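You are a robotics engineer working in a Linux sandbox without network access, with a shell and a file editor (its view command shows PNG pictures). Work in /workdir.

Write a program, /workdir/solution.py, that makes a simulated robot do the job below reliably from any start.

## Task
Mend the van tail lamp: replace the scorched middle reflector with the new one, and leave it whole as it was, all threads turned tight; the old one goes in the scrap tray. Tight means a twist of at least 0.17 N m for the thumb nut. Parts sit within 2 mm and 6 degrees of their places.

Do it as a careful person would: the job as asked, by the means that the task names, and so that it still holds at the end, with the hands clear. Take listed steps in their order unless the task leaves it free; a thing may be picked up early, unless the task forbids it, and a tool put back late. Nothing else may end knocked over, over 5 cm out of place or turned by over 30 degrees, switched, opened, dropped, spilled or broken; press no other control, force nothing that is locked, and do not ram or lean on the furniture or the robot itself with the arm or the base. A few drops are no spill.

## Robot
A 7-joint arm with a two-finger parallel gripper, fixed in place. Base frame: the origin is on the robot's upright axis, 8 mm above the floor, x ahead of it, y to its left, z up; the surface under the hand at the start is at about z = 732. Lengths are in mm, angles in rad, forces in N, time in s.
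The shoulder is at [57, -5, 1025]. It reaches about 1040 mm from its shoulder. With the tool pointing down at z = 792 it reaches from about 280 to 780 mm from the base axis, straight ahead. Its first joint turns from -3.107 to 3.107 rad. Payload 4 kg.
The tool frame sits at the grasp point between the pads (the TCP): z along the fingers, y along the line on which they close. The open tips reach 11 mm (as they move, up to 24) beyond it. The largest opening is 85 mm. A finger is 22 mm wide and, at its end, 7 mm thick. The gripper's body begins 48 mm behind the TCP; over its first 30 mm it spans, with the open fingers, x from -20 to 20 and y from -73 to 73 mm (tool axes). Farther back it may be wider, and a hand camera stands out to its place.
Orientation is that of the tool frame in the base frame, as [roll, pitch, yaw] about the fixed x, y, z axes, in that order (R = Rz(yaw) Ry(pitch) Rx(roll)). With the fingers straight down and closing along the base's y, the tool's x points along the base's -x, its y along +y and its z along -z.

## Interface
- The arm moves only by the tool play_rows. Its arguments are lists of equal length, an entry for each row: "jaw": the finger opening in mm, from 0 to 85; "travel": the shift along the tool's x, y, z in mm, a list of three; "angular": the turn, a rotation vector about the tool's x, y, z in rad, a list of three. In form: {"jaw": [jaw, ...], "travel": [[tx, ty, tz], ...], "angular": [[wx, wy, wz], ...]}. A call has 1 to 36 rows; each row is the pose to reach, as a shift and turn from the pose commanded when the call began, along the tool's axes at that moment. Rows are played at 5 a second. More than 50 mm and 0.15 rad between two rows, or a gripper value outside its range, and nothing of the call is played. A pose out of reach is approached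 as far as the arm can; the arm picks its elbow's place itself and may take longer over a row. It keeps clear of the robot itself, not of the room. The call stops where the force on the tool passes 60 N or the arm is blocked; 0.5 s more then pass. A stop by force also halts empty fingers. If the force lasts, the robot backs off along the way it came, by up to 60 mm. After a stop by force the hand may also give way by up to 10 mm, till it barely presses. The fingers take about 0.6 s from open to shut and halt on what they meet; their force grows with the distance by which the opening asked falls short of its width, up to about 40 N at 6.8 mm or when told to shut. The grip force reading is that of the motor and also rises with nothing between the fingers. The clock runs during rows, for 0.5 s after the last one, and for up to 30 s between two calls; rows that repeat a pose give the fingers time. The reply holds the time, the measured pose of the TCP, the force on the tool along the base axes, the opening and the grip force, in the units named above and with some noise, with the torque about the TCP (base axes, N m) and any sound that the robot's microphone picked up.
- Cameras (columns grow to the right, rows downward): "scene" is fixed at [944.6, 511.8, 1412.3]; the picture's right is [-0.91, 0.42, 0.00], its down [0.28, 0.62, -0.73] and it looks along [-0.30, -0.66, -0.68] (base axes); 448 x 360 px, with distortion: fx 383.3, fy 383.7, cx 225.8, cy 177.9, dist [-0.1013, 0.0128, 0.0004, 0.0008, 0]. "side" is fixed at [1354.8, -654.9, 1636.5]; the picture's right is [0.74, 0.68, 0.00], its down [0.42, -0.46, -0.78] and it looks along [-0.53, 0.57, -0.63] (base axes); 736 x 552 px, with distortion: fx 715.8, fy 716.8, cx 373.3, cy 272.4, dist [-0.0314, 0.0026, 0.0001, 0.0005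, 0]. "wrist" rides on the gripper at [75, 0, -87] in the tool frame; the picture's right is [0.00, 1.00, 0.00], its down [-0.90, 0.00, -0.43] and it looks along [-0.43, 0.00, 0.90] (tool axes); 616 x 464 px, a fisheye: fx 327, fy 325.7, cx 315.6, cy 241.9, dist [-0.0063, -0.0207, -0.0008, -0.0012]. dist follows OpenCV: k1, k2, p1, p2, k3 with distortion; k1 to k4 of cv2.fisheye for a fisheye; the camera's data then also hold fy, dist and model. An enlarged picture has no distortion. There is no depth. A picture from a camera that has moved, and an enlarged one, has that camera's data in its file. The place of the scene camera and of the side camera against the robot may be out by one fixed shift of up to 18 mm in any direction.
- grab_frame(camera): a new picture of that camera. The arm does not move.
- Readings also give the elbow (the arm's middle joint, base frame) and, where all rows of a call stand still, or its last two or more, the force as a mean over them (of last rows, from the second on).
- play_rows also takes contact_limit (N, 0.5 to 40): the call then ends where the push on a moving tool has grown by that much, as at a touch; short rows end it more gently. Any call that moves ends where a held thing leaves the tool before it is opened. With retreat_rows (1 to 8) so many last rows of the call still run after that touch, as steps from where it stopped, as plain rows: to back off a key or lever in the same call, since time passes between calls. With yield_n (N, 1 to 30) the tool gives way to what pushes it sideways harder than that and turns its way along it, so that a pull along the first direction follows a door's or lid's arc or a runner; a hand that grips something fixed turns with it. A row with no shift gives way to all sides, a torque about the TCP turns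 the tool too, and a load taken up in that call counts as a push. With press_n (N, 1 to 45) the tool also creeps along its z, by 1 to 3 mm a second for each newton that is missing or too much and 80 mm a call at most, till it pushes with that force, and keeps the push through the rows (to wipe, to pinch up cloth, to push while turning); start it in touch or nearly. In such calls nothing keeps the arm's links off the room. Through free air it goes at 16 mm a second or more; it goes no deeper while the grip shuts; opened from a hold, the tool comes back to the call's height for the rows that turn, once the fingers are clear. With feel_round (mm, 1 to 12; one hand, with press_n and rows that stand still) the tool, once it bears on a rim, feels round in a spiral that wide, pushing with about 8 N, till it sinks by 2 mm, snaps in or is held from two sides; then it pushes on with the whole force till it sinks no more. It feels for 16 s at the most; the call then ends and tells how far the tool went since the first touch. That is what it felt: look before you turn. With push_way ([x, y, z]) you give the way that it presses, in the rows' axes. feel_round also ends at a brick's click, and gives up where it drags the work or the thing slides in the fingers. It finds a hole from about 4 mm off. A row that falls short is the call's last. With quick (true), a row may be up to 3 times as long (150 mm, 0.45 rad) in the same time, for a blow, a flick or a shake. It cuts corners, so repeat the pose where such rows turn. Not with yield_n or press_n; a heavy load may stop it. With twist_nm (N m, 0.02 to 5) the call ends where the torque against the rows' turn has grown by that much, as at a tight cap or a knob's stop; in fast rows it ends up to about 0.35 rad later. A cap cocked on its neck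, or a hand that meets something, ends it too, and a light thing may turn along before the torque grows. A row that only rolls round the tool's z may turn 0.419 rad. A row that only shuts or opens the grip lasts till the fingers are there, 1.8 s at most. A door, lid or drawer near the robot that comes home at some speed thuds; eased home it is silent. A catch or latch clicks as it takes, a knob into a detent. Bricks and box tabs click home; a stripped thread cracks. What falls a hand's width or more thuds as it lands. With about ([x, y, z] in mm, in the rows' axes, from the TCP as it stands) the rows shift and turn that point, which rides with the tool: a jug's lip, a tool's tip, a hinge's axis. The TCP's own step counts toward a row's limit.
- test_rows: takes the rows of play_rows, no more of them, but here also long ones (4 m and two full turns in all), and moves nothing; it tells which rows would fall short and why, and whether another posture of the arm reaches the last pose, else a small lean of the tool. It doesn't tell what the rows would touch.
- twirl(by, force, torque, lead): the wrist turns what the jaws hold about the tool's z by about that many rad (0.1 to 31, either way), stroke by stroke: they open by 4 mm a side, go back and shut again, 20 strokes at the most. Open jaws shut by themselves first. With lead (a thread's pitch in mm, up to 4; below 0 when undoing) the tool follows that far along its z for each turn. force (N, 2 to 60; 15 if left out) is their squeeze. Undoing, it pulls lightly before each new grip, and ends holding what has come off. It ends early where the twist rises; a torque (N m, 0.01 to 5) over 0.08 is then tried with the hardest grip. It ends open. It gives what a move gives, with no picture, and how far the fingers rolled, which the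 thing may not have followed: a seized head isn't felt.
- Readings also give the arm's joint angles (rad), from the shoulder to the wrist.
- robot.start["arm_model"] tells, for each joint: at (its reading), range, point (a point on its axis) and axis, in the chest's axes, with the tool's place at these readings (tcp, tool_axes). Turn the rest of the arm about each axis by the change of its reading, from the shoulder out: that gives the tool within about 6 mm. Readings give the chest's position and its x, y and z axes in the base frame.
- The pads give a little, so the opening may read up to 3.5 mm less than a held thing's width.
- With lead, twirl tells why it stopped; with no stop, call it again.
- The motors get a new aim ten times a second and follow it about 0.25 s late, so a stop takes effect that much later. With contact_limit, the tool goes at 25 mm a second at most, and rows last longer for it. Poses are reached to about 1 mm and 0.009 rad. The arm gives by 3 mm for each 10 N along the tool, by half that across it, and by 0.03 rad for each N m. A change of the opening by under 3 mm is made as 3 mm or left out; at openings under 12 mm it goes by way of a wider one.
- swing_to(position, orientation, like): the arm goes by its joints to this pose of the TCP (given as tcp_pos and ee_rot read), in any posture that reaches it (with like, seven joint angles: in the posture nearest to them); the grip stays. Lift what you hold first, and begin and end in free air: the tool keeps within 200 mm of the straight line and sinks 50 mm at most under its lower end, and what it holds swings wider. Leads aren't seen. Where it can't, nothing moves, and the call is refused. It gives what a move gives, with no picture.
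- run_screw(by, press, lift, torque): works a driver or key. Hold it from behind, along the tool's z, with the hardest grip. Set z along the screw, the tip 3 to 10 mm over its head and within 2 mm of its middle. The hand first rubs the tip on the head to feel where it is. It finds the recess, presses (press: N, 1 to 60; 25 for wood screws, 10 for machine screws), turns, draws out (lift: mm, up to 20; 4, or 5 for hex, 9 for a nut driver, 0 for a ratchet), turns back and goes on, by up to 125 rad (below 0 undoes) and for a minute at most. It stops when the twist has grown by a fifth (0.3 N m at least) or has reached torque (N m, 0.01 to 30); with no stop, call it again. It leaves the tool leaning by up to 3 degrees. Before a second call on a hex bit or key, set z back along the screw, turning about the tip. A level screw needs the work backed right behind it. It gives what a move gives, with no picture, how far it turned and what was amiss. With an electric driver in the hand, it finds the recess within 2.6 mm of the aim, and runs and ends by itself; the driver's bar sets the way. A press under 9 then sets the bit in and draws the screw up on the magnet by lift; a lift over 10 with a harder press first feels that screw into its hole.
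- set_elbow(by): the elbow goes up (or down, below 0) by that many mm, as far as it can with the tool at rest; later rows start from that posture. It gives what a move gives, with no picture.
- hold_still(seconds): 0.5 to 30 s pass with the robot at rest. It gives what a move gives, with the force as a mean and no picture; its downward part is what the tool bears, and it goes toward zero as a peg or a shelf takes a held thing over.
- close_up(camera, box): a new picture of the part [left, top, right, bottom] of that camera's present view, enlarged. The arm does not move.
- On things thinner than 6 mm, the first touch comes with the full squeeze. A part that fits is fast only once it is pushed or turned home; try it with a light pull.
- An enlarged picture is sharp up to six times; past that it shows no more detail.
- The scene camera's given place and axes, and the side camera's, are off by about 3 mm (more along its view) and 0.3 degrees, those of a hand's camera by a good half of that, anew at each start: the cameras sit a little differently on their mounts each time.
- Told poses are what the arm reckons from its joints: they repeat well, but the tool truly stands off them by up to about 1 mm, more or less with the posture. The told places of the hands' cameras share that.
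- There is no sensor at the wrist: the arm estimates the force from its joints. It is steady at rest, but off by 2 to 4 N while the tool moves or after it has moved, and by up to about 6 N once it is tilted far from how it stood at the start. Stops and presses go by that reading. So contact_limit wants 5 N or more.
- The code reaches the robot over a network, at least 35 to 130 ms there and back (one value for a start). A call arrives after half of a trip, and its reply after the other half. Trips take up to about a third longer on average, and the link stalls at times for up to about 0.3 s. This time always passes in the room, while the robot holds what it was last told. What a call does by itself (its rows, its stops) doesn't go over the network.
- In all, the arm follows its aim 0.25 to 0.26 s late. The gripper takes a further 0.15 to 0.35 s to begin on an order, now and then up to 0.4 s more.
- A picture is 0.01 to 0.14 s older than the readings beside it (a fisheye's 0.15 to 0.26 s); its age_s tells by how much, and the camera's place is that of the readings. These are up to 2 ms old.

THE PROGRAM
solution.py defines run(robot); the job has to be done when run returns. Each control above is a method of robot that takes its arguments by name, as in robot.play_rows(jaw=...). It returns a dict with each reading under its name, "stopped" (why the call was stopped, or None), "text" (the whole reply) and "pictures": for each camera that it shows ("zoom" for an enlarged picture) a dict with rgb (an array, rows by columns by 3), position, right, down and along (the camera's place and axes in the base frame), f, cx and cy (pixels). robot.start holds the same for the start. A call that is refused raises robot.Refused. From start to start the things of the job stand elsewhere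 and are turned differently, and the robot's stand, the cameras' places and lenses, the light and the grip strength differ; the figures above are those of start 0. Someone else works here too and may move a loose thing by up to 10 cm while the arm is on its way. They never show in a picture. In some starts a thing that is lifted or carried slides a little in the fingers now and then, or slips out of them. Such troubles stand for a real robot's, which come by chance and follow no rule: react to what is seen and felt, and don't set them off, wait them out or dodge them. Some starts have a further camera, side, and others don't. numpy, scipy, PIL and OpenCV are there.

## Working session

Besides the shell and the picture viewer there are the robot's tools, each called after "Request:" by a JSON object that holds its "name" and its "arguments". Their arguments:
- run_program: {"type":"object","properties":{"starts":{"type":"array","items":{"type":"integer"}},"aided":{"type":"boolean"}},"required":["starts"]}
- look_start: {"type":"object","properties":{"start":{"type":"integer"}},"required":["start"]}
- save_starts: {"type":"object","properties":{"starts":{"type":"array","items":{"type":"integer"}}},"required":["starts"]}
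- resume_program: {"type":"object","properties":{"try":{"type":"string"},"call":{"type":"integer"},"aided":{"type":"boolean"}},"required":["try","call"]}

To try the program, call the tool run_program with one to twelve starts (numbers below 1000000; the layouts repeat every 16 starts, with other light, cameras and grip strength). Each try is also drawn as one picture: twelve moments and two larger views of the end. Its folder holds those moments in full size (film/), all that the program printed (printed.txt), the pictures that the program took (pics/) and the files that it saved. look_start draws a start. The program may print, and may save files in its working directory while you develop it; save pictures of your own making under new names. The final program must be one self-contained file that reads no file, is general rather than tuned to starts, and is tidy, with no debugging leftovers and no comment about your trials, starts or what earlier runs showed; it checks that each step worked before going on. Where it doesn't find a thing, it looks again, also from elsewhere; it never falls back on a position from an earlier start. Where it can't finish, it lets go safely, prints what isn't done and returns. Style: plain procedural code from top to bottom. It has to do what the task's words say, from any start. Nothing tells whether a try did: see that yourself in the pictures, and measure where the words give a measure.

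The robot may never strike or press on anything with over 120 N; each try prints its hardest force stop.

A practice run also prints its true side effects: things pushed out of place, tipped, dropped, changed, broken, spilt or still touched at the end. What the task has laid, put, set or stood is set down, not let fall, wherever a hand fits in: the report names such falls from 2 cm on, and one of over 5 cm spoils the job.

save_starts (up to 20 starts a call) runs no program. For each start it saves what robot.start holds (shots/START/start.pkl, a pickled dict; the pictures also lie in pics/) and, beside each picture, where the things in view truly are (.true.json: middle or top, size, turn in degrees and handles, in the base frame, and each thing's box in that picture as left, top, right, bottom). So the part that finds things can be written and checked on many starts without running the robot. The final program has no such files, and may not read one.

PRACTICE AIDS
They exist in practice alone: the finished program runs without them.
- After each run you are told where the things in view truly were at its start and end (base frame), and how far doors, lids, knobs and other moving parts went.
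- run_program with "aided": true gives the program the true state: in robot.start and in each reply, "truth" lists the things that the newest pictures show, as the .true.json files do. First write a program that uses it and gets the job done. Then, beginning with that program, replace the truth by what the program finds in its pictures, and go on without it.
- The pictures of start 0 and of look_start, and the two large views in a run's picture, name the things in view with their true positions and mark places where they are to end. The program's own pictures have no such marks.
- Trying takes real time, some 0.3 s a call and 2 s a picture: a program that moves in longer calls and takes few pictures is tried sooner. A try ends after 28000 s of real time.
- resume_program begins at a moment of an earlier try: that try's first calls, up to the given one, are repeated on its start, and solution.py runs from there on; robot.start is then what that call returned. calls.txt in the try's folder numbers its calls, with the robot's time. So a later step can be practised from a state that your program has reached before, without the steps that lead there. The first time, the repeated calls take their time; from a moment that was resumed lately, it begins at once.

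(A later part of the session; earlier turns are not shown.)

```bash
cd /workdir && cat build.sh && wc -l src/*.py && cat src/a_head.py src/b_motion.py
```

```text
#!/bin/bash
# build.sh [final | extra files]
cd /workdir
if [ "$1" = final ]; then cat src/*.py > solution.py; else cat src/*.py dev/wrap.py "$@" > solution.py; fi
python3 -c "import ast;ast.parse(open('solution.py').read())"; wc -l solution.py
  299 src/a_head.py
  168 src/b_motion.py
   81 src/c_rings.py
  179 src/d_bench.py
  260 src/e_find.py
  163 src/f_handle.py
  367 src/f_recover.py
  279 src/g_steps.py
 1796 total
"""Mend the van tail lamp: exchange the scorched middle reflector.

Lengths are in mm, angles in rad, forces in N. The place of a part is the
middle of its underside. A heading is the way in which the hand's camera looks.
"""
from itertools import product

import cv2
import numpy as np
from scipy import ndimage
from scipy.optimize import least_squares
from scipy.spatial.transform import Rotation

UP = np.array([0.0, 0.0, 1.0])

# The robot.
SHOULDER = np.array([60.0, 0.0, 1025.0])
HAND_LENGTH = 310.0
WRIST_REACH = 724.0
USUAL_BENCH = 740.0
TRAVEL_HEIGHT = 108.0
LOOKOUT_HEIGHT = 310.0
HAND_DISCS = [(0, 0, 62), (0, -45, 32), (0, 45, 32), (-80, 0, 35)]
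HAND_BALLS = [(0, -52, -45, 24), (0, 52, -45, 24), (78, 0, -95, 28),
              (0, 0, -95, 45), (0, 0, -170, 55), (0, 0, -240, 55), (0, 0, -310, 70)]
PITCH_RANGE = np.array([-0.66, 0.91])

# Colours, as ranges of log green, log red/green and log blue/green against the bench's.
BARE = [(-0.55, 0.35), (-0.05, 0.06), (-0.11, 0.11)]
DARK = [(-9, -0.5), (-9, 9), (-9, 9)]
SHADE = [(-9, -1.2), (-9, 9), (-9, 9)]
BLACK = [(-9, -0.8), (-0.4, 0.2), (0.1, 9)]
JET = [(-9, -1.2), (-0.4, 0.2), (-0.1, 9)]
GREY = [(-9, 9), (-0.3, 0.1), (0.1, 9)]
PALE = [(-0.9, 9), (-0.3, 0.1), (0.1, 9)]
YELLOW = [(-9, 9), (-0.1, 0.8), (-9, -0.45)]
AMBER = [(-0.9, 9), (0.05, 1), (-9, -0.4)]
BROWN = [(-9, -0.9), (0.1, 1.3), (-9, 0.3)]
WOOD = [(-0.45, 0.6), (0.02, 0.35), (-0.45, 0.03)]

# Width and jaw are the finger openings on and round a part, tips is the height of the
# finger tips on it, seat its height in the lamp and entry how deep it slides into that.
# Rings are its round edges as (radius, height), probes its colours as (radius, height,
# colour), discs its outline as (along, across, radius). The profile runs as (radius, height)
# from its underside round to its top.
NUT = dict(
    width=24, jaw=33, tips=2.5, top=14, seat=44, entry=8, fit=0.3, discs=[(0, 0, 12)],
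    rings=[(11.68, 14), (3.8, 14), (3.4, 13.5), (12.07, 13.5)], probes=[(7.5, 14, YELLOW)],
    colours=[YELLOW], profile=[(3.3, 0), (7.3, 0), (12, 4), (12, 14), (3.5, 14)])
BEZEL = dict(
    width=58, jaw=74, tips=1.5, top=9, seat=35, entry=30, fit=0.3,
    discs=[(u, 0, 31 if abs(u) < 80 else 20) for u in range(-120, 121, 30)],
    rings=[(24.1, 9), (24.1, 0)], probes=[(27, 9, BLACK)], colours=[JET])
BEZEL_BY_BAR = dict(BEZEL, width=17, jaw=38, discs=[(v, u, r) for u, v, r in BEZEL["discs"]])
BEZEL_BY_RIM = dict(BEZEL, width=7, jaw=24)
LENS = dict(
    width=46, jaw=62, tips=10, top=33, seat=32, entry=11, fit=0.24, discs=[(0, 0, 27)],
    rings=[(21.55, 28.6), (26.6, 3), (23.45, 3), (20.4, 24.2), (18.05, 31)],
    probes=[(10, 31, GREY)], colours=[PALE],
    profile=[(21.5, 0), (26.6, 0), (26.6, 3), (23.4, 3), (21.5, 28.6), (18, 31)])
HOOD = dict(
    width=24, jaw=36, tips=12, top=27, seat=33, entry=10, fit=0.33, discs=[(0, 0, 13)],
    rings=[(10, 26.8), (12.3, 23.4)], probes=[(1, 27, AMBER)],
    colours=[AMBER], profile=[(10.3, 0), (12.2, 0), (12.2, 23.5), (10, 27)])
BULB = dict(
    width=17, jaw=26, tips=18.5, top=31, seat=25.5, entry=10, fit=0.33, discs=[(0, 0, 9)],
    rings=[(6.45, 31), (8.35, 27.5)], probes=[(3, 31, GREY)],
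    colours=[PALE, YELLOW], profile=[(4.5, 0), (4.5, 9), (8.35, 13), (8.35, 27.5), (6.45, 31)])
BULB_NECK = [(4.4, 10.9), (5.45, 10.9), (8.45, 14.9)]
REFLECTOR = dict(
    width=39, jaw=54, tips=11.5, top=20, seat=22, entry=14, fit=0.28, discs=[(0, 0, 20)],
    rings=[(18.4, 20), (19.05, 20), (19.85, 18.8), (12.85, 12.4), (7.45, 11.2)],
    probes=[(15, 15, GREY)], colours=[GREY],
    profile=[(7.4, 0), (14, 0), (18, 10), (19.9, 19), (18.4, 20), (12.85, 12.4), (7.45, 11.2)])
SCORCHED = dict(REFLECTOR, probes=[(15, 15, BROWN)], colours=[BROWN])
SOCKET = dict(
    top=36, fit=0.3, discs=[(0, 0, 8)], rings=[(4.6, 34), (7, 34), (6.4, 35.2), (5.15, 35.2)])
HOLE = dict(
    top=16, seat=7, fit=0.3, rings=[(5, 16)], probes=[(2, 16, DARK), (12, 16, WOOD)])
HOLDER = dict(top=16, discs=[(u, v, 19) for u in (-37, -12, 12, 37) for v in (-12, 12)])
TRAY = dict(top=30, discs=[(u, v, 27) for u in (-42, -14, 14, 42) for v in (-27, 0, 27)])
PLATE = dict(top=10, discs=[(u, v, 27) for u in range(-135, 136, 30) for v in (-25, 25)])
HOUSING = dict(top=32, discs=[(u, v, radius + 4) for u, v, radius in BEZEL["discs"]])
FITTINGS = dict(top=65, discs=[(-122, 0, 3), (-60, 0, 24), (60, 0, 24), (122, 0, 3)])

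STUD_DISTANCE = 122.0
LENS_DISTANCE = 60.0
THREAD_PITCH = 1.0
THREAD_LENGTH = 6.0
STROKE = 4.8
TIGHT = (0.3, 0.25, 0.21)

arm = {}
world = {}
things = {}


class Trouble(Exception):
    """A step that can't be finished."""


class Lost(Exception):
    """The part is not, or no longer, properly in the fingers."""


# ---------------------------------------------------------------- geometry

def wrap(angle):
    return (angle + np.pi) % (2 * np.pi) - np.pi


def way(angle):
    return np.stack([np.cos(angle), np.sin(angle), np.zeros(np.shape(angle))], -1)


def angle_of(vector):
    return np.arctan2(vector[..., 1], vector[..., 0])


def flat(vector):
    return np.asarray(vector, float) * [1, 1, 0]


def length(vector):
    return np.linalg.norm(vector, axis=-1)


def unit(vector):
    return vector / (length(vector)[..., None] + 1e-9)


def turn(vector):
    return Rotation.from_rotvec(vector).as_matrix()


def turn_vector(matrix):
    return Rotation.from_matrix(matrix).as_rotvec()


def turn_between(first, second):
    axis = np.cross(first, second)
    return axis / (length(axis) + 1e-12) * np.arctan2(length(axis), first @ second)


def bearing(point):
    return angle_of(point - SHOULDER)


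def over(point, height):
    """The point at this height over the bench."""
    return flat(point) + UP * (world["bench"] + height)


def tool_axes(heading, lean=(0, 0, 0)):
    return turn(lean) @ turn(UP * heading) @ np.diag([-1.0, 1.0, -1.0])


def heading_and_lean(axes):
    lean = turn_between(-UP, axes[:, 2])
    return angle_of(-turn(-lean) @ axes[:, 0]), lean


def pitched(heading, pitch):
    """Tool axes, tipped about the closing line towards the camera's side."""
    return tool_axes(heading) @ turn([0, pitch, 0])


def easy_heading(point):
    """The heading that leaves the last joint in the middle of its range."""
    return bearing(point) + np.pi


def nearer_heading(heading, wish):
    """This heading or its opposite, whichever is nearer to the one wished for."""
    return wrap(heading + np.pi * (abs(wrap(heading - wish)) > np.pi / 2))


def tip_reach(opening):
    """How far the finger tips stand beyond the TCP."""
    return 23.7 - 0.92 * (57.15 - np.sqrt(57.15 ** 2 - (opening / 2 - 4.9) ** 2))


def in_reach(tcp, axes, spare=0.0):
    return length(tcp - HAND_LENGTH * axes[..., 2] - SHOULDER) < WRIST_REACH - spare


def needed_pitch(point):
    """How far the hand has to lean outward to work at this point."""
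    for pitch in [0.0, *np.arange(0.08, 1.0, 0.02)]:
        if in_reach(over(point, TRAVEL_HEIGHT), pitched(easy_heading(point), pitch), 8 * (pitch > 0)):
            return pitch
    raise Trouble("a thing lies out of the arm's reach")


def outline(discs, places, headings):
    """Middles and radii of the discs, for each of these places and headings."""
    along, across, radii = np.array(discs, float).T
    headings = np.asarray(headings)[..., None]
    return (flat(places)[..., None, :] + along[:, None] * way(headings)
            + across[:, None] * way(headings + np.pi / 2)), radii


# ----------------------------------------------------------------- cameras

def camera_axes(camera):
    return np.column_stack([camera["right"], camera["down"], camera["along"]])


def project(camera, points):
    local = (np.asarray(points) - camera["position"]) @ camera_axes(camera)
    x, y, z = local[..., 0], local[..., 1], local[..., 2]
    k = camera.get("dist")
    if camera.get("model") == "fisheye":
        radius = np.hypot(x, y) + 1e-9
        angle = np.minimum(np.arctan2(radius, z), 1.35)
        scale = angle * np.polyval([k[3], k[2], k[1], k[0], 1], angle ** 2) / radius
    else:
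        scale = 1 / np.maximum(z, 1e-3)
        if k is not None:
            square = np.minimum((x * x + y * y) * scale ** 2, 1.5)
            scale = scale * np.polyval([k[4], k[1], k[0], 1], square)
    return np.stack([camera["cx"] + camera["f"] * x * scale,
                     camera["cy"] + camera.get("fy", camera["f"]) * y * scale], -1)


def sample(image, pixels):
    """The image's values at these pixels, zero outside it."""
    grid = np.asarray(pixels, np.float32).reshape(-1, pixels.shape[-2], 2)
    values = cv2.remap(image, grid, None, cv2.INTER_LINEAR)
    return values.reshape(pixels.shape[:-1] + image.shape[2:])


def level_grid(middle, half, step):
    ticks = np.arange(-half, half + step / 2, step)
    x, y = np.meshgrid(ticks, ticks, indexing="ij")
    return middle + np.stack([x, y, 0 * x], -1)


def colours_at(picture, points):
    return sample(picture["rgb"].astype(np.float32), project(picture, points))


def tints(picture, points=None):
    """Brightness, redness and blueness against the bench's, at the points or in every pixel."""
    mixing = np.array([[0, 1, 0], [1, -1, -1], [0, 0, 1]])
    around = np.log(picture["rgb"][::4, ::4].reshape(-1, 3) + 4.0) @ mixing
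    bench = within(around, [(3.9, 9), (-0.15, 0.35), (-0.8, -0.15)])
    if not bench.any():
        raise Trouble("the camera doesn't show the bench")
    rgb = picture["rgb"] if points is None else colours_at(picture, points)
    return np.log(rgb + 4.0) @ mixing - np.median(around[bench], 0)


def within(values, ranges):
    low, high = np.array(ranges).T
    return ((values > low) & (values < high)).all(-1)


def is_red(rgb):
    return rgb[..., 0] > 2.0 * np.maximum(rgb[..., 1], rgb[..., 2]) + 10


def is_green(rgb):
    return (rgb[..., 1] > 1.25 * rgb[..., 0] + 3) & (rgb[..., 1] > 0.95 * rgb[..., 2])


def blobs(mask, least, most):
    """Masks of the connected patches with so many cells."""
    labels, count = ndimage.label(mask)
    sizes = np.bincount(labels.ravel())
    return [labels == n for n in range(1, count + 1) if least <= sizes[n] <= most]


def spot_lamp(picture):
    """Middle and angle of two red lenses that stand on a green plate, or None."""
    grid = level_grid(np.array([300.0, 0.0, world["bench"] + 55]), 900, 3)
    lenses = [grid[blob].mean(0) for blob in blobs(is_red(colours_at(picture, grid)), 70, 520)]
    best, best_score = None, 0.3
    for n, first in enumerate(lenses):
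        for second in lenses[:n]:
            if abs(length(first - second) - 120) > 22:
                continue
            middle, angle = (first + second) / 2, angle_of(first - second)
            plate = [over(middle + u * way(angle) + v * way(angle + np.pi / 2), 5)
                     for u in (-135, -115, -95, 95, 115, 135) for v in (-40, 40)]
            score = is_green(colours_at(picture, np.array(plate))).mean()
            if score > best_score:
                best, best_score = (middle, angle), score
    return best


def spot_tray(picture):
    """Middle and angle of the red scrap tray, or None where it isn't wholly in view."""
    grid = level_grid(over(world["lamp"], 25), 520, 2)
    for blob in blobs(is_red(colours_at(picture, grid)), 1800, 4500):
        middle, sides, angle = cv2.minAreaRect(np.float32(grid[blob][:, :2]))
        if abs(max(sides) - 128) < 14 and abs(min(sides) - 98) < 14:
            return over([*middle, 0], 0), np.radians(angle) + (sides[0] < sides[1]) * np.pi / 2
    return None


# ------------------------------------------------------------------ motion

def measured():
    reply = arm["reply"]
    return np.array(reply["tcp_pos"]), Rotation.from_euler("xyz", reply["ee_rot"]).as_matrix()


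def opening():
    return arm["reply"]["grip_width"]


def force():
    return np.array(arm["reply"].get("mean force", arm["reply"]["force"]))


def wrist_angle():
    return arm["reply"]["joint angles"][6]


def heard(sound):
    return sound in str(arm["reply"].get("heard", ""))


def play(poses, jaws=None, **options):
    """Go through the poses, keep track of the commanded one, return why it stopped."""
    jaws = jaws or [arm["jaw"]] * len(poses)
    arm["jaw"] = jaws[-1]
    for first in range(0, len(poses), 36):
        rows, start, axes = poses[first:first + 36], arm["tcp"], arm["axes"]
        arm["reply"] = arm["robot"].play_rows(
            jaw=[float(jaw) for jaw in jaws[first:first + 36]],
            travel=[((tcp - start) @ axes).tolist() for tcp, _ in rows],
            angular=[turn_vector(axes.T @ frame).tolist() for _, frame in rows], **options)
        stopped = arm["reply"]["stopped"]
        tcp, frame = measured()
        arm["tcp"], arm["axes"] = rows[-1]
        if stopped and "row's line" in stopped:
            line = rows[-1][0] - start
            share = (tcp - start) @ line / (line @ line + 1e-9)
            arm["tcp"] = start + share * line
            arm["axes"] = rows[int(np.clip(share, 0, 1) * (len(rows) - 1))][1]
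        elif stopped:
            arm["tcp"], arm["axes"] = tcp, frame
        if stopped and "left the tool" in stopped:
            arm["load"] = None
            raise Lost("it slipped out of the fingers")
        if stopped:
            return stopped
    return None


def swing_for(tcp, heading):
    """The turn to this heading, the way round that the last joint allows."""
    swing = wrap(heading - heading_and_lean(arm["axes"])[0])
    if abs(swing) > 0.3:
        joint = wrist_angle() - wrap(bearing(tcp) - bearing(arm["tcp"]))
        swing += 2 * np.pi * np.round(-(joint + swing) / (2 * np.pi))
    return swing


def line_to(tcp, axes, step):
    heading, lean = heading_and_lean(arm["axes"])
    new_heading, new_lean = heading_and_lean(axes)
    swing = swing_for(tcp, new_heading)
    count = np.ceil(max(length(tcp - arm["tcp"]) / step,
                        (abs(swing) + length(new_lean - lean)) / 0.145, 1))
    return [(arm["tcp"] + share * (tcp - arm["tcp"]),
             tool_axes(heading + share * swing, lean + share * (new_lean - lean)))
            for share in np.arange(1, count + 1) / count]


def push(tcp, axes=None, step=2.0, rest=0, **options):
    """A straight move that may meet resistance."""
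    poses = line_to(tcp, arm["axes"] if axes is None else axes, step)
    return play(poses + poses[-1:] * rest, **options)


def move(tcp, axes=None, jaw=None, step=32.0, rest=0):
    """A straight move through free air, whose end also shows where the commanded pose is."""
    axes = arm["axes"] if axes is None else axes
    if jaw is not None:
        arm["jaw"] = jaw
    for _ in range(2):
        stopped = push(tcp, axes, step, rest)
        place, frame = measured()
        miss, twist = place - tcp, turn_vector(frame @ axes.T)
        if stopped or length(miss) > 15 or length(twist) > 0.1:
            raise Trouble("the arm didn't get where it was sent: %s" % (stopped or "out of reach"))
        arm["tcp"] = tcp + miss * np.clip(length(miss) - 1, 0.25, 1)
        arm["axes"] = turn(twist * np.clip(100 * length(twist) - 0.8, 0.25, 1)) @ axes
        if length(miss) < 1.6 and length(twist) < 0.015:
            return


def set_jaw(jaw, rows=1):
    play([(arm["tcp"], arm["axes"])] * rows, [jaw] * rows)


def touch(depth, step=2.0, limit=6.0):
    """Go down by so much at most; tell whether something was met."""
    return bool(push(arm["tcp"] - depth * UP, step=step, contact_limit=limit))


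def roll_poses(angle, rise=0.0, step=0.3):
    count = np.ceil(abs(angle) / step)
    return [(arm["tcp"] + share * rise * UP, arm["axes"] @ turn(-share * angle * UP))
            for share in np.arange(1, count + 1) / count]


def elbow_up(tcp):
    """Take the posture with the elbow above the hand and the last joint centred."""
    axes = tool_axes(easy_heading(tcp))
    arm["reply"] = arm["robot"].swing_to(
        position=tcp.tolist(), orientation=Rotation.from_matrix(axes).as_euler("xyz").tolist(),
        like=[float(bearing(tcp)), 0.6, 0.0, 1.2, 0.0, 1.3, 0.0])
    arm["tcp"], arm["axes"] = tcp, axes
    if arm["reply"]["stopped"] or length(measured()[0] - tcp) > 5:
        arm["tcp"], arm["axes"] = measured()
        raise Trouble("the arm didn't reach its working posture")


def lean_to(axes):
    """Tip the hand where it is, by stages, and keep the elbow from sinking meanwhile."""
    poses = line_to(arm["tcp"], axes, 1)
    for tcp, frame in [(arm["tcp"], arm["axes"])] + poses[::-3][::-1]:
        move(tcp, frame)
        if abs(arm["reply"]["joint angles"][2]) > 0.45:
            arm["reply"] = arm["robot"].set_elbow(by=300)


def take_over(robot):
    arm.clear()
    arm.update(robot=robot, reply=robot.start, jaw=85, load=None, failed_grips=[])
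    arm["tcp"], arm["axes"] = measured()
    camera = robot.grab_frame(camera="wrist")["pictures"]["wrist"]
    arm["lens"] = {key: camera[key] for key in camera if key != "rgb"}
    arm["picture_size"] = np.array(camera["rgb"].shape[1::-1])
    arm["mount"] = ((camera["position"] - arm["tcp"]) @ arm["axes"],
                    arm["axes"].T @ camera_axes(camera))
    arm["mount_error"] = np.zeros(6)


def placed(camera, position, axes):
    return dict(camera, position=position, right=axes[:, 0], down=axes[:, 1], along=axes[:, 2])


def corrected(camera, error):
    """The camera, shifted and turned along its own axes by the error of its mount."""
    axes = camera_axes(camera)
    return placed(camera, camera["position"] + axes @ error[:3], axes @ turn(error[3:]))


def wide_picture():
    camera = arm["robot"].grab_frame(camera="wrist")["pictures"]["wrist"]
    return corrected(camera, arm["mount_error"])


def close_picture(point, radius):
    """An enlarged picture of the surroundings of a point, from the hand's camera."""
    tcp, axes = measured()
    camera = placed(arm["lens"], tcp + axes @ arm["mount"][0], axes @ arm["mount"][1])
    half = np.clip(camera["f"] * radius / length(point - camera["position"]), 52, 200)
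    middle = np.clip(project(camera, point), half, arm["picture_size"] - 1 - half)
    box = [int(value) for value in np.r_[middle - half, middle + half]]
    camera = arm["robot"].close_up(camera="wrist", box=box)["pictures"]["zoom"]
    return corrected(camera, arm["mount_error"])
```

```bash
cd /workdir && cat src/c_rings.py src/d_bench.py
```

```text
# -------------------------------------------------------- finding by edges

def edges_in(image):
    """The edges of an image: their directions as doubled angles, their strength up to one."""
    first, second = np.gradient(image, axis=(0, 1))
    field = ((first + 1j * second) ** 2).mean(-1)
    return field / (ndimage.maximum_filter(abs(field), 5) + 0.006 ** 2)


def softened(picture, blur):
    return cv2.GaussianBlur(np.log(picture["rgb"] + np.float32(20)), (0, 0), max(blur, 0.7))


def edge_field(picture, grid):
    """The picture's edges, laid out on a grid in space."""
    pixels = project(picture, grid)
    middle = len(grid) // 2
    spacing = length(pixels[middle, middle] - pixels[middle + 1, middle + 1])
    return edges_in(sample(softened(picture, 0.65 * spacing), pixels))


def ring_scores(field, radius):
    """How well a circle of this radius, in cells, fits round each cell."""
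    ticks = np.arange(-int(radius) - 3, int(radius) + 4)
    spoke = ticks[:, None] + 1j * ticks
    weight = np.exp(-(abs(spoke) - radius) ** 2)
    kernel = weight * np.exp(2j * np.angle(spoke)) / weight.sum()
    return (cv2.filter2D(np.float32(field.real), -1, kernel.real)
            + cv2.filter2D(np.float32(field.imag), -1, kernel.imag))


def ring_map(picture, rings, guess, span, step):
    """How well all the rings fit at each place of a level grid round the guess."""
    total = 0
    for radius, height in rings:
        border = int(radius / step) + 4
        grid = level_grid(guess + height * UP, (int(span / step) + border) * step, step)
        scores = ring_scores(edge_field(picture, grid), radius / step)
        total = total + scores[border:-border, border:-border]
    return total / len(rings)


def match_rings(picture, rings, guess, span, step):
    """The place, level with the guess, at which the rings fit best, and how well."""
    scores = ring_map(picture, rings, guess, span, step)
    x, y = np.unravel_index(scores[1:-1, 1:-1].argmax(), np.array(scores.shape) - 2)
    around = scores[x:x + 3, y:y + 3]
    exact = np.add((x, y), ndimage.center_of_mass(around - around.min() + 1e-9))
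    return guess + np.r_[(exact - len(scores) // 2) * step, 0], around[1, 1]


def match_in_depth(picture, rings, guess, span, step, depth):
    """The same, with the distance from the camera open by so much either way."""
    ray = guess + rings[0][1] * UP - picture["position"]
    shifts = np.linspace(-depth, depth, 9)[:, None] * ray / length(ray)
    return max((match_rings(picture, rings, guess + shift, span, step) for shift in shifts),
               key=lambda match: match[1])


def likely_places(picture, part, guess, span):
    """Scores and places round the guess whose colours and edges suit the part, the best first."""
    grid = level_grid(guess, span, 1)
    scores = ring_map(picture, part["rings"], guess, span, 1)
    for radius, height, colour in part["probes"]:
        circle = cv2.circle(np.zeros((61, 61), np.float32), (30, 30), int(radius), 1)
        suits = np.float32(within(tints(picture, grid + height * UP), colour))
        scores *= cv2.filter2D(suits, -1, circle / circle.sum()) ** 2
    peaks = (scores == ndimage.maximum_filter(scores, 25)) & (scores > 0.2)
    if "tall" in world:
        peaks &= map_values("tall", grid) > 0
    return sorted(zip(scores[peaks], grid[peaks]), key=lambda peak: -peak[0])[:5]


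def confirm(part, guess, span):
    """The part's exact place from an enlarged picture, or None if it isn't there."""
    picture = close_picture(guess + part["rings"][0][1] * UP, max(part["rings"])[0] + span + 8)
    place, _ = match_rings(picture, part["rings"], guess, span, 0.4)
    place, score = match_rings(picture, part["rings"], place, 1, 0.2)
    return place if score > part["fit"] else None


# ------------------------------------------------- the bench and ways over it

def remember(name, part, place, heading):
    things[name] = dict(part=part, place=place, heading=heading)


def seat_of(part):
    return over(world["lamp"], part["seat"])


def map_values(name, points):
    cells = np.round((points - world["grid"][0, 0])[..., :2] / 4).astype(int)
    cells = np.clip(cells, 0, len(world["grid"]) - 1)
    return world[name][cells[..., 0], cells[..., 1]]


def gap_to_things(middles, radii, but=()):
    """The least gap, beside or above them, between each set of discs and the known things."""
    gap = np.full(middles.shape[:-2], 1000.0)
    for name, thing in things.items():
        if name not in but:
            above = middles[..., 2] - thing["place"][2] - thing["part"]["top"]
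            discs = outline(thing["part"]["discs"], thing["place"], thing["heading"])
            for middle, radius in zip(*discs):
                beside = length(flat(middles - middle)) - radii - radius
                gap = np.minimum(gap, np.maximum(beside, above).min(-1))
    return gap


def gap_on_map(name, middles, radii):
    return (map_values(name, middles) - radii).min(-1)


def crowding(discs, places, headings):
    """A cost for bringing the hand, with a part of this outline, near to tall things."""
    gap = gap_on_map("tall", *outline(HAND_DISCS + discs, places, headings))
    return np.maximum(30 - gap, 0) ** 2


def bare_cells(picture, grid):
    """The cells of the grid in which the picture shows wide stretches of bare bench."""
    bare = within(ndimage.uniform_filter(tints(picture, grid), (2, 2, 1)), BARE)
    bare = ndimage.binary_opening(bare, np.ones((3, 3)))
    return np.any([bare & False, *blobs(bare, 1200, bare.size)], 0)


def draw_maps(pictures):
    """Note for each cell how far it is from anything at all, and from anything tall."""
    grid = world["grid"] = level_grid(world["lamp"], 640, 4)
    bare = np.any([bare_cells(picture, grid) for picture in pictures], 0)
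    taken = ndimage.binary_opening(~max(blobs(bare, 1, bare.size), key=np.sum), np.ones((4, 4)))
    offset = grid - world["lamp"]
    plate = ((abs(offset @ way(world["along"])) < 176)
             & (abs(offset @ way(world["along"] + np.pi / 2)) < 66))
    low = plate | (gap_to_things(flat(grid)[..., None, :], 0) < 16)
    tall = np.any(blobs(taken & ~low, 170, taken.size), 0)
    for name, mask in (("taken", taken), ("tall", tall)):
        world[name] = 4 * (ndimage.distance_transform_edt(~mask)
                           - ndimage.distance_transform_edt(mask))


def lookout_over(point):
    radius = min(length(flat(point - SHOULDER)), 620)
    return over(SHOULDER + radius * way(bearing(point)), LOOKOUT_HEIGHT)


def is_high():
    return arm["tcp"][2] > world["bench"] + 200


def look_round(closer=0):
    """Pictures of the whole bench from high above it, one after the other."""
    if not is_high():
        move(lookout_over(arm["tcp"]), tool_axes(heading_and_lean(arm["axes"])[0]))
    radius = min(min(length(flat(world["lamp"] - SHOULDER)) - 50, 620) - closer, 620)
    views = [(0.42, 0, 0, 0), (0.85, -140, 30, 0), (0, 0, 0, 0), (-0.85, -140, 30, 0),
             (-0.42, 0, 0, 0), (-0.3, 85, -70, 0.55), (0.3, 85, -70, 0.55)]
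    for aside, outward, higher, pitch in views:
        tcp = over(SHOULDER + (radius + outward) * way(bearing(world["lamp"]) + aside),
                   LOOKOUT_HEIGHT + higher)
        move(tcp, pitched(easy_heading(tcp), pitch), jaw=85, rest=1)
        yield wide_picture()


def best_stopover(target, heading, discs):
    """A place and heading on the way to the target that keep the hand off tall things."""
    first = heading_and_lean(arm["axes"])[0]
    last = first + swing_for(target, heading)
    middle = (arm["tcp"] + target) / 2
    stops = level_grid(middle, 280, 40).reshape(-1, 3)
    stops = np.vstack([middle, stops[in_reach(stops, tool_axes(0), 10)]])
    shares = np.linspace(0, 1, 16)[:, None]
    best, best_cost = None, np.inf
    for turned in ((first + last) / 2, first, last):
        cost = 20 * abs(turned - (first + last) / 2) + 0.05 * length(stops - middle)
        for end, end_heading in ((arm["tcp"], first), (target, last)):
            places = end + shares[..., None] * (stops - end)
            headings = end_heading + shares * (turned - end_heading)
            cost = cost + length(stops - end) + 0.5 * crowding(discs, places, headings).max(0)
        if cost.min() < best_cost:
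            best, best_cost = (stops[cost.argmin()], turned), cost.min()
    direct = length(best[0] - middle) < 1 and abs(best[1] - (first + last) / 2) < 0.05
    return None if direct else best


def leans_aside(tcp, axes):
    return abs(axes[:, 2] @ way(bearing(tcp) + np.pi / 2)) > 0.25 and in_reach(tcp, tool_axes(0))


def travel(point, axes, jaw=None, discs=(), height=TRAVEL_HEIGHT):
    """Bring the hand above a point, over the low things and round the tall ones."""
    target, heading = over(point, height), heading_and_lean(axes)[0]
    upright = tool_axes(heading_and_lean(arm["axes"])[0])
    if is_high():
        move(lookout_over(arm["tcp"]), upright)
        move(lookout_over(target), tool_axes(heading))
    else:
        if arm["tcp"][2] < target[2] - 5:
            move(over(arm["tcp"], height), step=20)
        if leans_aside(arm["tcp"], arm["axes"]):
            lean_to(upright)
        stopover = best_stopover(target, heading, list(discs))
        if stopover:
            move(stopover[0], tool_axes(stopover[1]))
    if leans_aside(target, axes):
        move(target, tool_axes(heading), jaw)
        lean_to(axes)
    move(target, axes, jaw)


def finger_discs(part):
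    return [(0, side * (part["jaw"] / 2 + 5), 14) for side in (-1, 1)]


def bare_places():
    places = world["grid"][::2, ::2].reshape(-1, 3)
    return places[in_reach(over(places, TRAVEL_HEIGHT), tool_axes(0), 15)
                  & (length(flat(places - SHOULDER)) > 380) & (map_values("taken", places) > 25)]


def mark_taken(point):
    world["taken"] = np.minimum(world["taken"], length(flat(world["grid"] - point)) - 30)


def free_place(name):
    """The nearest bare place on the bench with room for the thing and the hand, and a heading."""
    thing = things[name]
    part, places = thing["part"], bare_places()
    best, best_cost = None, 1500
    for swing in np.radians(np.arange(-90, 91, 15)):
        heading = thing["heading"] + swing
        discs = outline(part["discs"] + finger_discs(part), places, heading)
        gap = np.minimum(gap_on_map("taken", *discs), gap_to_things(*discs, but=[name]) - 12)
        cost = (length(flat(places - thing["place"])) + 20 * abs(swing)
                + 8 * np.maximum(14 - gap, 0) ** 2 + 0.5 * crowding([], places, heading)
                + 2000 * (abs(wrap(heading - easy_heading(places))) > 2.5))
        if cost.min() < best_cost:
            best, best_cost = (places[cost.argmin()], heading), cost.min()
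    if best is None:
        raise Trouble("there is no room on the bench for the " + name)
    return best


def parking_place(name):
    """A free place that a new look shows to be still bare."""
    part = things[name]["part"]
    for _ in range(6):
        place, heading = free_place(name)
        travel(place, tool_axes(heading), jaw=85)
        middles, radii = outline(part["discs"], place, heading)
        rims = middles[:, None] + radii[:, None, None] * way(np.arange(0, 6.2, 0.4))
        points = over(np.concatenate([rims, (rims + middles[:, None]) / 2], 1), 0)
        bare = within(tints(wide_picture(), points), BARE).mean(1)
        if bare.min() > 0.7:
            return place, heading
        mark_taken(middles[bare.argmin()])
    raise Trouble("there is no room on the bench for the " + name)
```

```bash
cd /workdir && cat src/e_find.py src/f_handle.py
```

```text
# ------------------------------------------------------------ finding things

def find_lamp(robot):
    """Find the lamp roughly in any camera, then more closely from above it."""
    move(over(arm["tcp"], 385))
    pictures = robot.start["pictures"]
    lamp = next(filter(None, (spot_lamp(pictures[name]) for name in sorted(pictures))), None)
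    ahead = bearing(lamp[0]) if lamp else bearing(arm["tcp"])
    elbow_up(over(SHOULDER + 520 * way(ahead), 385))
    for aside in (0, 0.5, -0.5, -1, 1):
        tcp = lookout_over(SHOULDER + 580 * way(ahead + aside))
        move(tcp, tool_axes(easy_heading(tcp)), jaw=85, rest=1)
        lamp = spot_lamp(wide_picture())
        if lamp:
            world["lamp"], world["along"] = over(lamp[0], 0), lamp[1]
            return
    raise Trouble("the lamp is not in sight")


def view_middle(picture):
    return over(picture["position"] + 330 * picture["along"], 0)


def pair_apart(places, distance):
    """The first two of the places that lie this far apart, the nearer one first, or None."""
    seen = []
    for place in places:
        for other in seen:
            if abs(length(place - other) - distance) < 4:
                return sorted([place, other], key=lambda end: length(end - SHOULDER))
        seen.append(place)
    return None


def remember_holder(holes):
    world["hole"] = holes[0]
    remember("holder", HOLDER, (holes[0] + holes[1]) / 2, angle_of(holes[1] - holes[0]))


def survey():
    """Find the tray, the holder and the new reflector, and map the bench."""
    pictures = []
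    for closer in (0, 60, -40):
        pictures += look_round(closer)
        tray = next(filter(None, map(spot_tray, pictures)), None)
        sights = (likely_places(picture, HOLE, view_middle(picture), 260) for picture in pictures)
        holes = next(filter(None, (pair_apart([at for _, at in sight], 50) for sight in sights)), None)
        if tray and holes:
            remember("tray", TRAY, *tray)
            remember_holder(holes)
            draw_maps(pictures)
            sights = [(score, place) for picture in pictures
                      for score, place in likely_places(picture, REFLECTOR, view_middle(picture), 260)
                      if gap_to_things(flat([place]), 0) > 0]
            if sights:
                place = max(sights, key=lambda sight: sight[0])[1]
                return remember("new reflector", REFLECTOR, place, easy_heading(place))
    raise Trouble("the scrap tray, the bulb holder or the new reflector is not in sight")


def nut_view(nut, height, swing, span, depth):
    """A picture of a nut on its stud, and the nut's place in it."""
    move(over(nut, height), tool_axes(easy_heading(nut) + swing), jaw=60, rest=2)
    picture = close_picture(nut + NUT["top"] * UP, 16 + span)
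    place, _ = match_in_depth(picture, NUT["rings"], nut, span, 0.35, depth)
    place, score = match_in_depth(picture, NUT["rings"], place, 1, 0.12, depth / 4)
    if score < 0.25:
        raise Trouble("a thumb nut is not in sight")
    return picture, place


def feel_nut(nut):
    """Touch a nut on its stud with the shut fingers; give the level of its underside."""
    move(nut + (NUT["top"] + 40) * UP, tool_axes(easy_heading(nut)), jaw=0)
    if not touch(35):
        raise Trouble("the top of a thumb nut wasn't felt")
    level = measured()[0][2] - tip_reach(0) - NUT["top"]
    move(over(nut, TRAVEL_HEIGHT))
    return level


def measure_lamp():
    """Find the studs, the bench's height and the error of the camera's mount together."""
    views, nuts = [], []
    for index, end in enumerate((-1, 1)):
        nut = over(world["lamp"] + end * STUD_DISTANCE * way(world["along"]), NUT["seat"])
        picture, nut = nut_view(nut, 125, 0, 16, 20)
        views.append((index, picture, nut))
        nuts.extend(nut[:2])
        if index == 0:
            world["bench"] = feel_nut(nut) - NUT["seat"]
        for swing in (-np.pi / 2, np.pi / 2):
            views.append((index, *nut_view(over(nut, NUT["seat"]), 110 - 25 * index, swing, 9, 12)))

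    def misfit(unknown):
        misses = [0.15 * unknown[:6] / [2, 2, 4, 0.003, 0.003, 0.003]]
        for index, picture, place in views:
            seen = (place + NUT["top"] * UP - picture["position"]) @ camera_axes(picture)
            camera = corrected(picture, unknown[:6])
            top = over([*unknown[6 + 2 * index:8 + 2 * index], 0], NUT["seat"] + NUT["top"])
            due = (top - camera["position"]) @ camera_axes(camera)
            misses += [due[:2] - seen[:2] * due[2] / seen[2], (due - seen)[2:] / 5]
        return np.concatenate(misses)

    result = least_squares(misfit, np.r_[np.zeros(6), nuts], loss="soft_l1", f_scale=0.3).x
    arm["mount_error"] = result[:6]
    first, second = over([*result[6:8], 0], 0), over([*result[8:], 0], 0)
    world["studs"] = {"first nut": first, "second nut": second}
    if abs(length(second - first) - 2 * STUD_DISTANCE) > 3:
        raise Trouble("the thumb nuts are not where the lamp has them")
    world["lamp"] = (first + second) / 2
    world["along"] = nearer_heading(angle_of(second - first), easy_heading(world["lamp"]))
    for name, part in (("plate", PLATE), ("housing", HOUSING), ("fittings", FITTINGS)):
        remember(name, part, world["lamp"], world["along"])
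    move(over(arm["tcp"], TRAVEL_HEIGHT))


def stance(place, heading):
    """Tool axes for work at a place: upright at this heading where the arm reaches that far."""
    pitch = needed_pitch(place)
    return pitched(easy_heading(place), pitch) if pitch else tool_axes(heading)


def hover(place, part, axes):
    """Hold the open hand a little above a part, so that the camera has it in view."""
    height = min(place[2] - world["bench"] + part["top"] + 55, TRAVEL_HEIGHT)
    if part is BEZEL:
        height = TRAVEL_HEIGHT
    point = place - 20 * axes[:, 2]
    if length(flat(point - arm["tcp"])) > 15 or length(turn_vector(axes.T @ arm["axes"])) > 0.2 or is_high():
        travel(point, axes, max(part.get("jaw", 0), 54))
    move(over(point, height), axes, max(part.get("jaw", 0), 54), rest=2)


def sighted(part, picture, guess, span):
    """The confirmed places of such parts round the guess, the best first."""
    for _, place in likely_places(picture, part, guess, span):
        place = confirm(part, place, 5)
        if place is not None:
            yield place


def search(look, guess):
    """What this way of looking finds, from where the hand is or else from high above."""
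    found = look(wide_picture(), guess, 150)
    if found is None:
        for picture in look_round():
            found = look(picture, flat(view_middle(picture)) + guess * UP, 260)
            if found is not None:
                break
    return found


def search_part(name):
    """Look for a part that isn't where it was, and note its new place."""
    part = things[name]["part"]
    twins = [thing["place"] for key, thing in things.items()
             if key != name and thing["part"].get("rings") == part["rings"]]

    def look(picture, guess, span):
        places = sighted(part, picture, guess, span)
        if part is BEZEL:
            ends = pair_apart(places, 2 * LENS_DISTANCE)
            return ends and (sum(ends) / 2, angle_of(ends[1] - ends[0]))
        for place in places:
            if all(length(flat(place - twin)) > 15 for twin in twins):
                return place, grip_heading(name, place)
        return None

    found = search(look, over(things[name]["place"], HOLE["seat"] * (part is BULB)))
    if found is None:
        raise Lost("it is not in sight")
    if part is BEZEL:
        remember_bezel(*found)
    else:
        remember(name, part, *found)


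def remember_bezel(place, heading):
    """Note where the bezel lies, headed so that it goes back the same way round."""
    easy = easy_heading(place)
    wish = easy + np.clip(wrap(world["along"] - easy), -1.1, 1.1)
    remember("bezel", BEZEL, place, nearer_heading(heading, wish))


def grip_heading(name, place):
    """A heading that gives the fingers room beside a round part, if possible its last one."""
    thing = things[name]
    swings = np.radians(np.arange(-180, 180, 15))
    headings = thing["heading"] + swings
    fingers = outline(finger_discs(thing["part"]), place, headings)
    cost = (8 * np.maximum(10 - gap_to_things(*fingers, but=[name]), 0) ** 2
            + 0.5 * crowding([], place, headings) + 20 * abs(swings) + 100 * (swings != 0)
            + 1e5 * (abs(wrap(headings - easy_heading(place))) > 2.5))
    return headings[cost.argmin()]


def look_closely(thing):
    """Bring the noted place of a thing up to date; tell whether it is still about there."""
    if thing["part"] is BEZEL:
        ends = [confirm(BEZEL, thing["place"] + end * LENS_DISTANCE * way(thing["heading"]), 8)
                for end in (-1, 1)]
        if ends[0] is None or ends[1] is None:
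            return False
        thing.update(place=(ends[0] + ends[1]) / 2, heading=angle_of(ends[1] - ends[0]))
        return True
    place = confirm(thing["part"], thing["place"], 8)
    if place is not None:
        thing["place"] = place
    return place is not None


def is_found(name):
    thing = things[name]
    hover(thing["place"], thing["part"], stance(thing["place"], thing["heading"]))
    return look_closely(thing)


def locate(name):
    """Go to a part and measure its place; search for it if it isn't there."""
    noted = things[name]["place"]
    for _ in range(3):
        if is_found(name):
            if world["falls"] and length(things[name]["place"] - noted) > 6 and name != "bezel":
                raise Lost("it may have been knocked over")
            return things[name]
        search_part(name)
    raise Lost("it can't be made out")


def find_holder():
    """The place of the bulb holder's nearer hole."""
    for _ in range(4):
        hover(world["hole"], HOLE, stance(world["hole"], easy_heading(world["hole"])))
        hole = confirm(HOLE, world["hole"], 6)
        if hole is not None:
            return hole
        holes = search(lambda *view: pair_apart(sighted(HOLE, *view), 50), world["hole"])
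        if holes is None:
            break
        remember_holder(holes)
    raise Trouble("the bulb holder is not in sight")


def find_tray():
    """A place on the floor of the scrap tray, and the heading along its short side."""
    for _ in range(4):
        place = things["tray"]["place"]
        travel(place - 50 * way(bearing(place)), stance(place, easy_heading(place)), jaw=85)
        move(arm["tcp"] + 40 * UP, rest=1)
        tray = search(lambda picture, guess, span: spot_tray(picture), place)
        if tray is None:
            break
        remember("tray", TRAY, *tray)
        if length(tray[0] - place) < 25:
            return (over(tray[0] - 10 * way(bearing(place)), 4),
                    nearer_heading(tray[1] + np.pi / 2, easy_heading(place)))
    raise Trouble("the scrap tray is not in sight")


# ------------------------------------------------------------ handling parts

def grip_offset(part, axes):
    """Where the TCP stands, from a part's place, when it holds the part."""
    pitch = length(heading_and_lean(axes)[1])
    aside = min(20 * pitch, 5.0)
    tips = (part["tips"] + (11 - aside) * np.sin(pitch)) * UP + aside * axes[:, 0]
    return tips - tip_reach(part["width"]) * axes[:, 2]


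def has_grip(part):
    widest = max(part["width"], 2 * max(part["rings"])[0])
    return part["width"] - 4 < opening() < widest + 4


def check_grip(part):
    if not has_grip(part):
        raise Lost("the fingers are %.0f mm apart" % opening())


def shut_on(part):
    set_jaw(0)
    check_grip(part)


def reach_down(tcp, axes, jaw):
    """Lower the open fingers round a part."""
    move(tcp + 26 * UP, axes, jaw)
    push(tcp, axes, step=5, contact_limit=8)
    if measured()[0][2] > tcp[2] + 2.5:
        raise Lost("the fingers met something")


def note_hold(place):
    """Note where the part at this place is for the tool; the fingers have centred it."""
    tcp, axes = measured()
    arm["hold"] = (place - tcp) @ axes * [1, 0, 1]


def held_place():
    tcp, axes = measured()
    return tcp + axes @ arm["hold"]


def look_at_hold(part):
    """See how the part sits in the fingers now: it may have slid."""
    check_grip(part)
    due, rings = held_place(), part["rings"]
    picture = close_picture(due + (rings[0][1] - 4) * UP, max(rings)[0] + 14)
    place, _ = max((match_rings(picture, rings, due - slide * UP, 4, 0.35)
                    for slide in range(-3, 13, 3)), key=lambda match: match[1])
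    place, score = match_in_depth(picture, rings, place, 1, 0.15, 4)
    if score < 0.8 * part["fit"]:
        raise Lost("it sits askew in the fingers")
    ray = unit(place + rings[0][1] * UP - picture["position"])
    note_hold(place + ray * np.clip((due - place) @ flat(ray) / (ray @ flat(ray)), -2.5, 2.5))
    if part is BULB:
        # The base is hidden; it lies on the line from the top through the neck.
        neck, _ = match_rings(picture, BULB_NECK, place, 2.5, 0.15)
        arm["hold"] += (neck - place) @ arm["axes"] * [1.55, 1.15, 1.55]


def grasp(name, axes):
    thing = things[name]
    reach_down(thing["place"] + grip_offset(thing["part"], axes), axes, thing["part"]["jaw"])
    shut_on(thing["part"])
    note_hold(thing["place"])


def lift(name):
    """Raise the held part out of its seat, gently."""
    part = things[name]["part"]
    goal = arm["tcp"] + (part["entry"] + 12) * UP
    for _ in range(2):
        if not push(goal, step=4, contact_limit=9):
            check_grip(part)
            arm["load"] = name
            return
    raise Lost("it is stuck")


def pick_up(name, axes):
    grasp(name, axes)
    lift(name)


def ease_off():
    """Take the pressure off what the tool bears on."""
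    level = measured()[0][2]
    if arm["tcp"][2] < level - 1:
        push(flat(arm["tcp"]) + level * UP)


def feel_round():
    """Rub the held part about on what it bears on, till it sinks in."""
    play([(arm["tcp"], arm["axes"])] * 3, press_n=7, feel_round=3)
    arm["tcp"], arm["axes"] = measured()


def lower(part, place, axes):
    """Lower the held part until it rests in its place, trying round about if it catches."""
    clear = part["entry"] + 3
    for x, y in [(0, 0), (0, 0), (1, 0), (-1, 0), (0, 1), (0, -1)]:
        move(place - axes @ arm["hold"] + (clear + 12) * UP, axes, step=10, rest=2)
        look_at_hold(part)
        aside = flat(x * axes[:, 0] + y * axes[:, 1])
        move(place + aside - axes @ arm["hold"] + clear * UP, axes, step=6)
        touch(clear + 6)
        for _ in range(3):
            if part is BEZEL and held_place()[2] > place[2] + 2:
                feel_round()
        check_grip(part)
        ease_off()
        if held_place()[2] < place[2] + 2:
            return
    raise Lost("it doesn't go into its place")


def let_go(part):
    arm["load"] = None
    set_jaw(part["jaw"])
    move(arm["tcp"] + 30 * UP, step=10)


def carry(name, place, axes):
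    """Take the lifted part to a place and set it down there."""
    part = things[name]["part"]
    travel(place - axes @ arm["hold"], axes, discs=part["discs"])
    remember(name, part, place, heading_and_lean(axes)[0])
    lower(part, place, axes)
    let_go(part)


def is_at(name, place, slack):
    """Look whether a part that has just been let go stands in its place."""
    thing = things[name]
    hover(place, thing["part"], arm["axes"])
    return look_closely(thing) and length(thing["place"] - place) < slack


def set_down(name, place, axes):
    """Put the held part on the bench by feel, however it sits in the fingers."""
    part = things[name]["part"]
    height = TRAVEL_HEIGHT + 45 * (part is BEZEL_BY_RIM)
    travel(place - axes @ arm["hold"], axes, discs=part["discs"], height=height)
    remember(name, part, place, heading_and_lean(axes)[0])
    touch(height, step=3)
    ease_off()
    let_go(part)


def free_hand():
    """Set aside what the fingers still carry, let go of anything else, and draw back."""
    if arm["load"] and opening() > 5:
        mark_taken(arm["tcp"])
        place, heading = free_place(arm["load"])
        set_down(arm["load"], place, pitched(heading, length(heading_and_lean(arm["axes"])[1])))
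    elif arm["jaw"] == 0:
        set_jaw(min(opening() + 14, 85))
    arm["load"] = None
    push(arm["tcp"] + 20 * UP, step=10)
```

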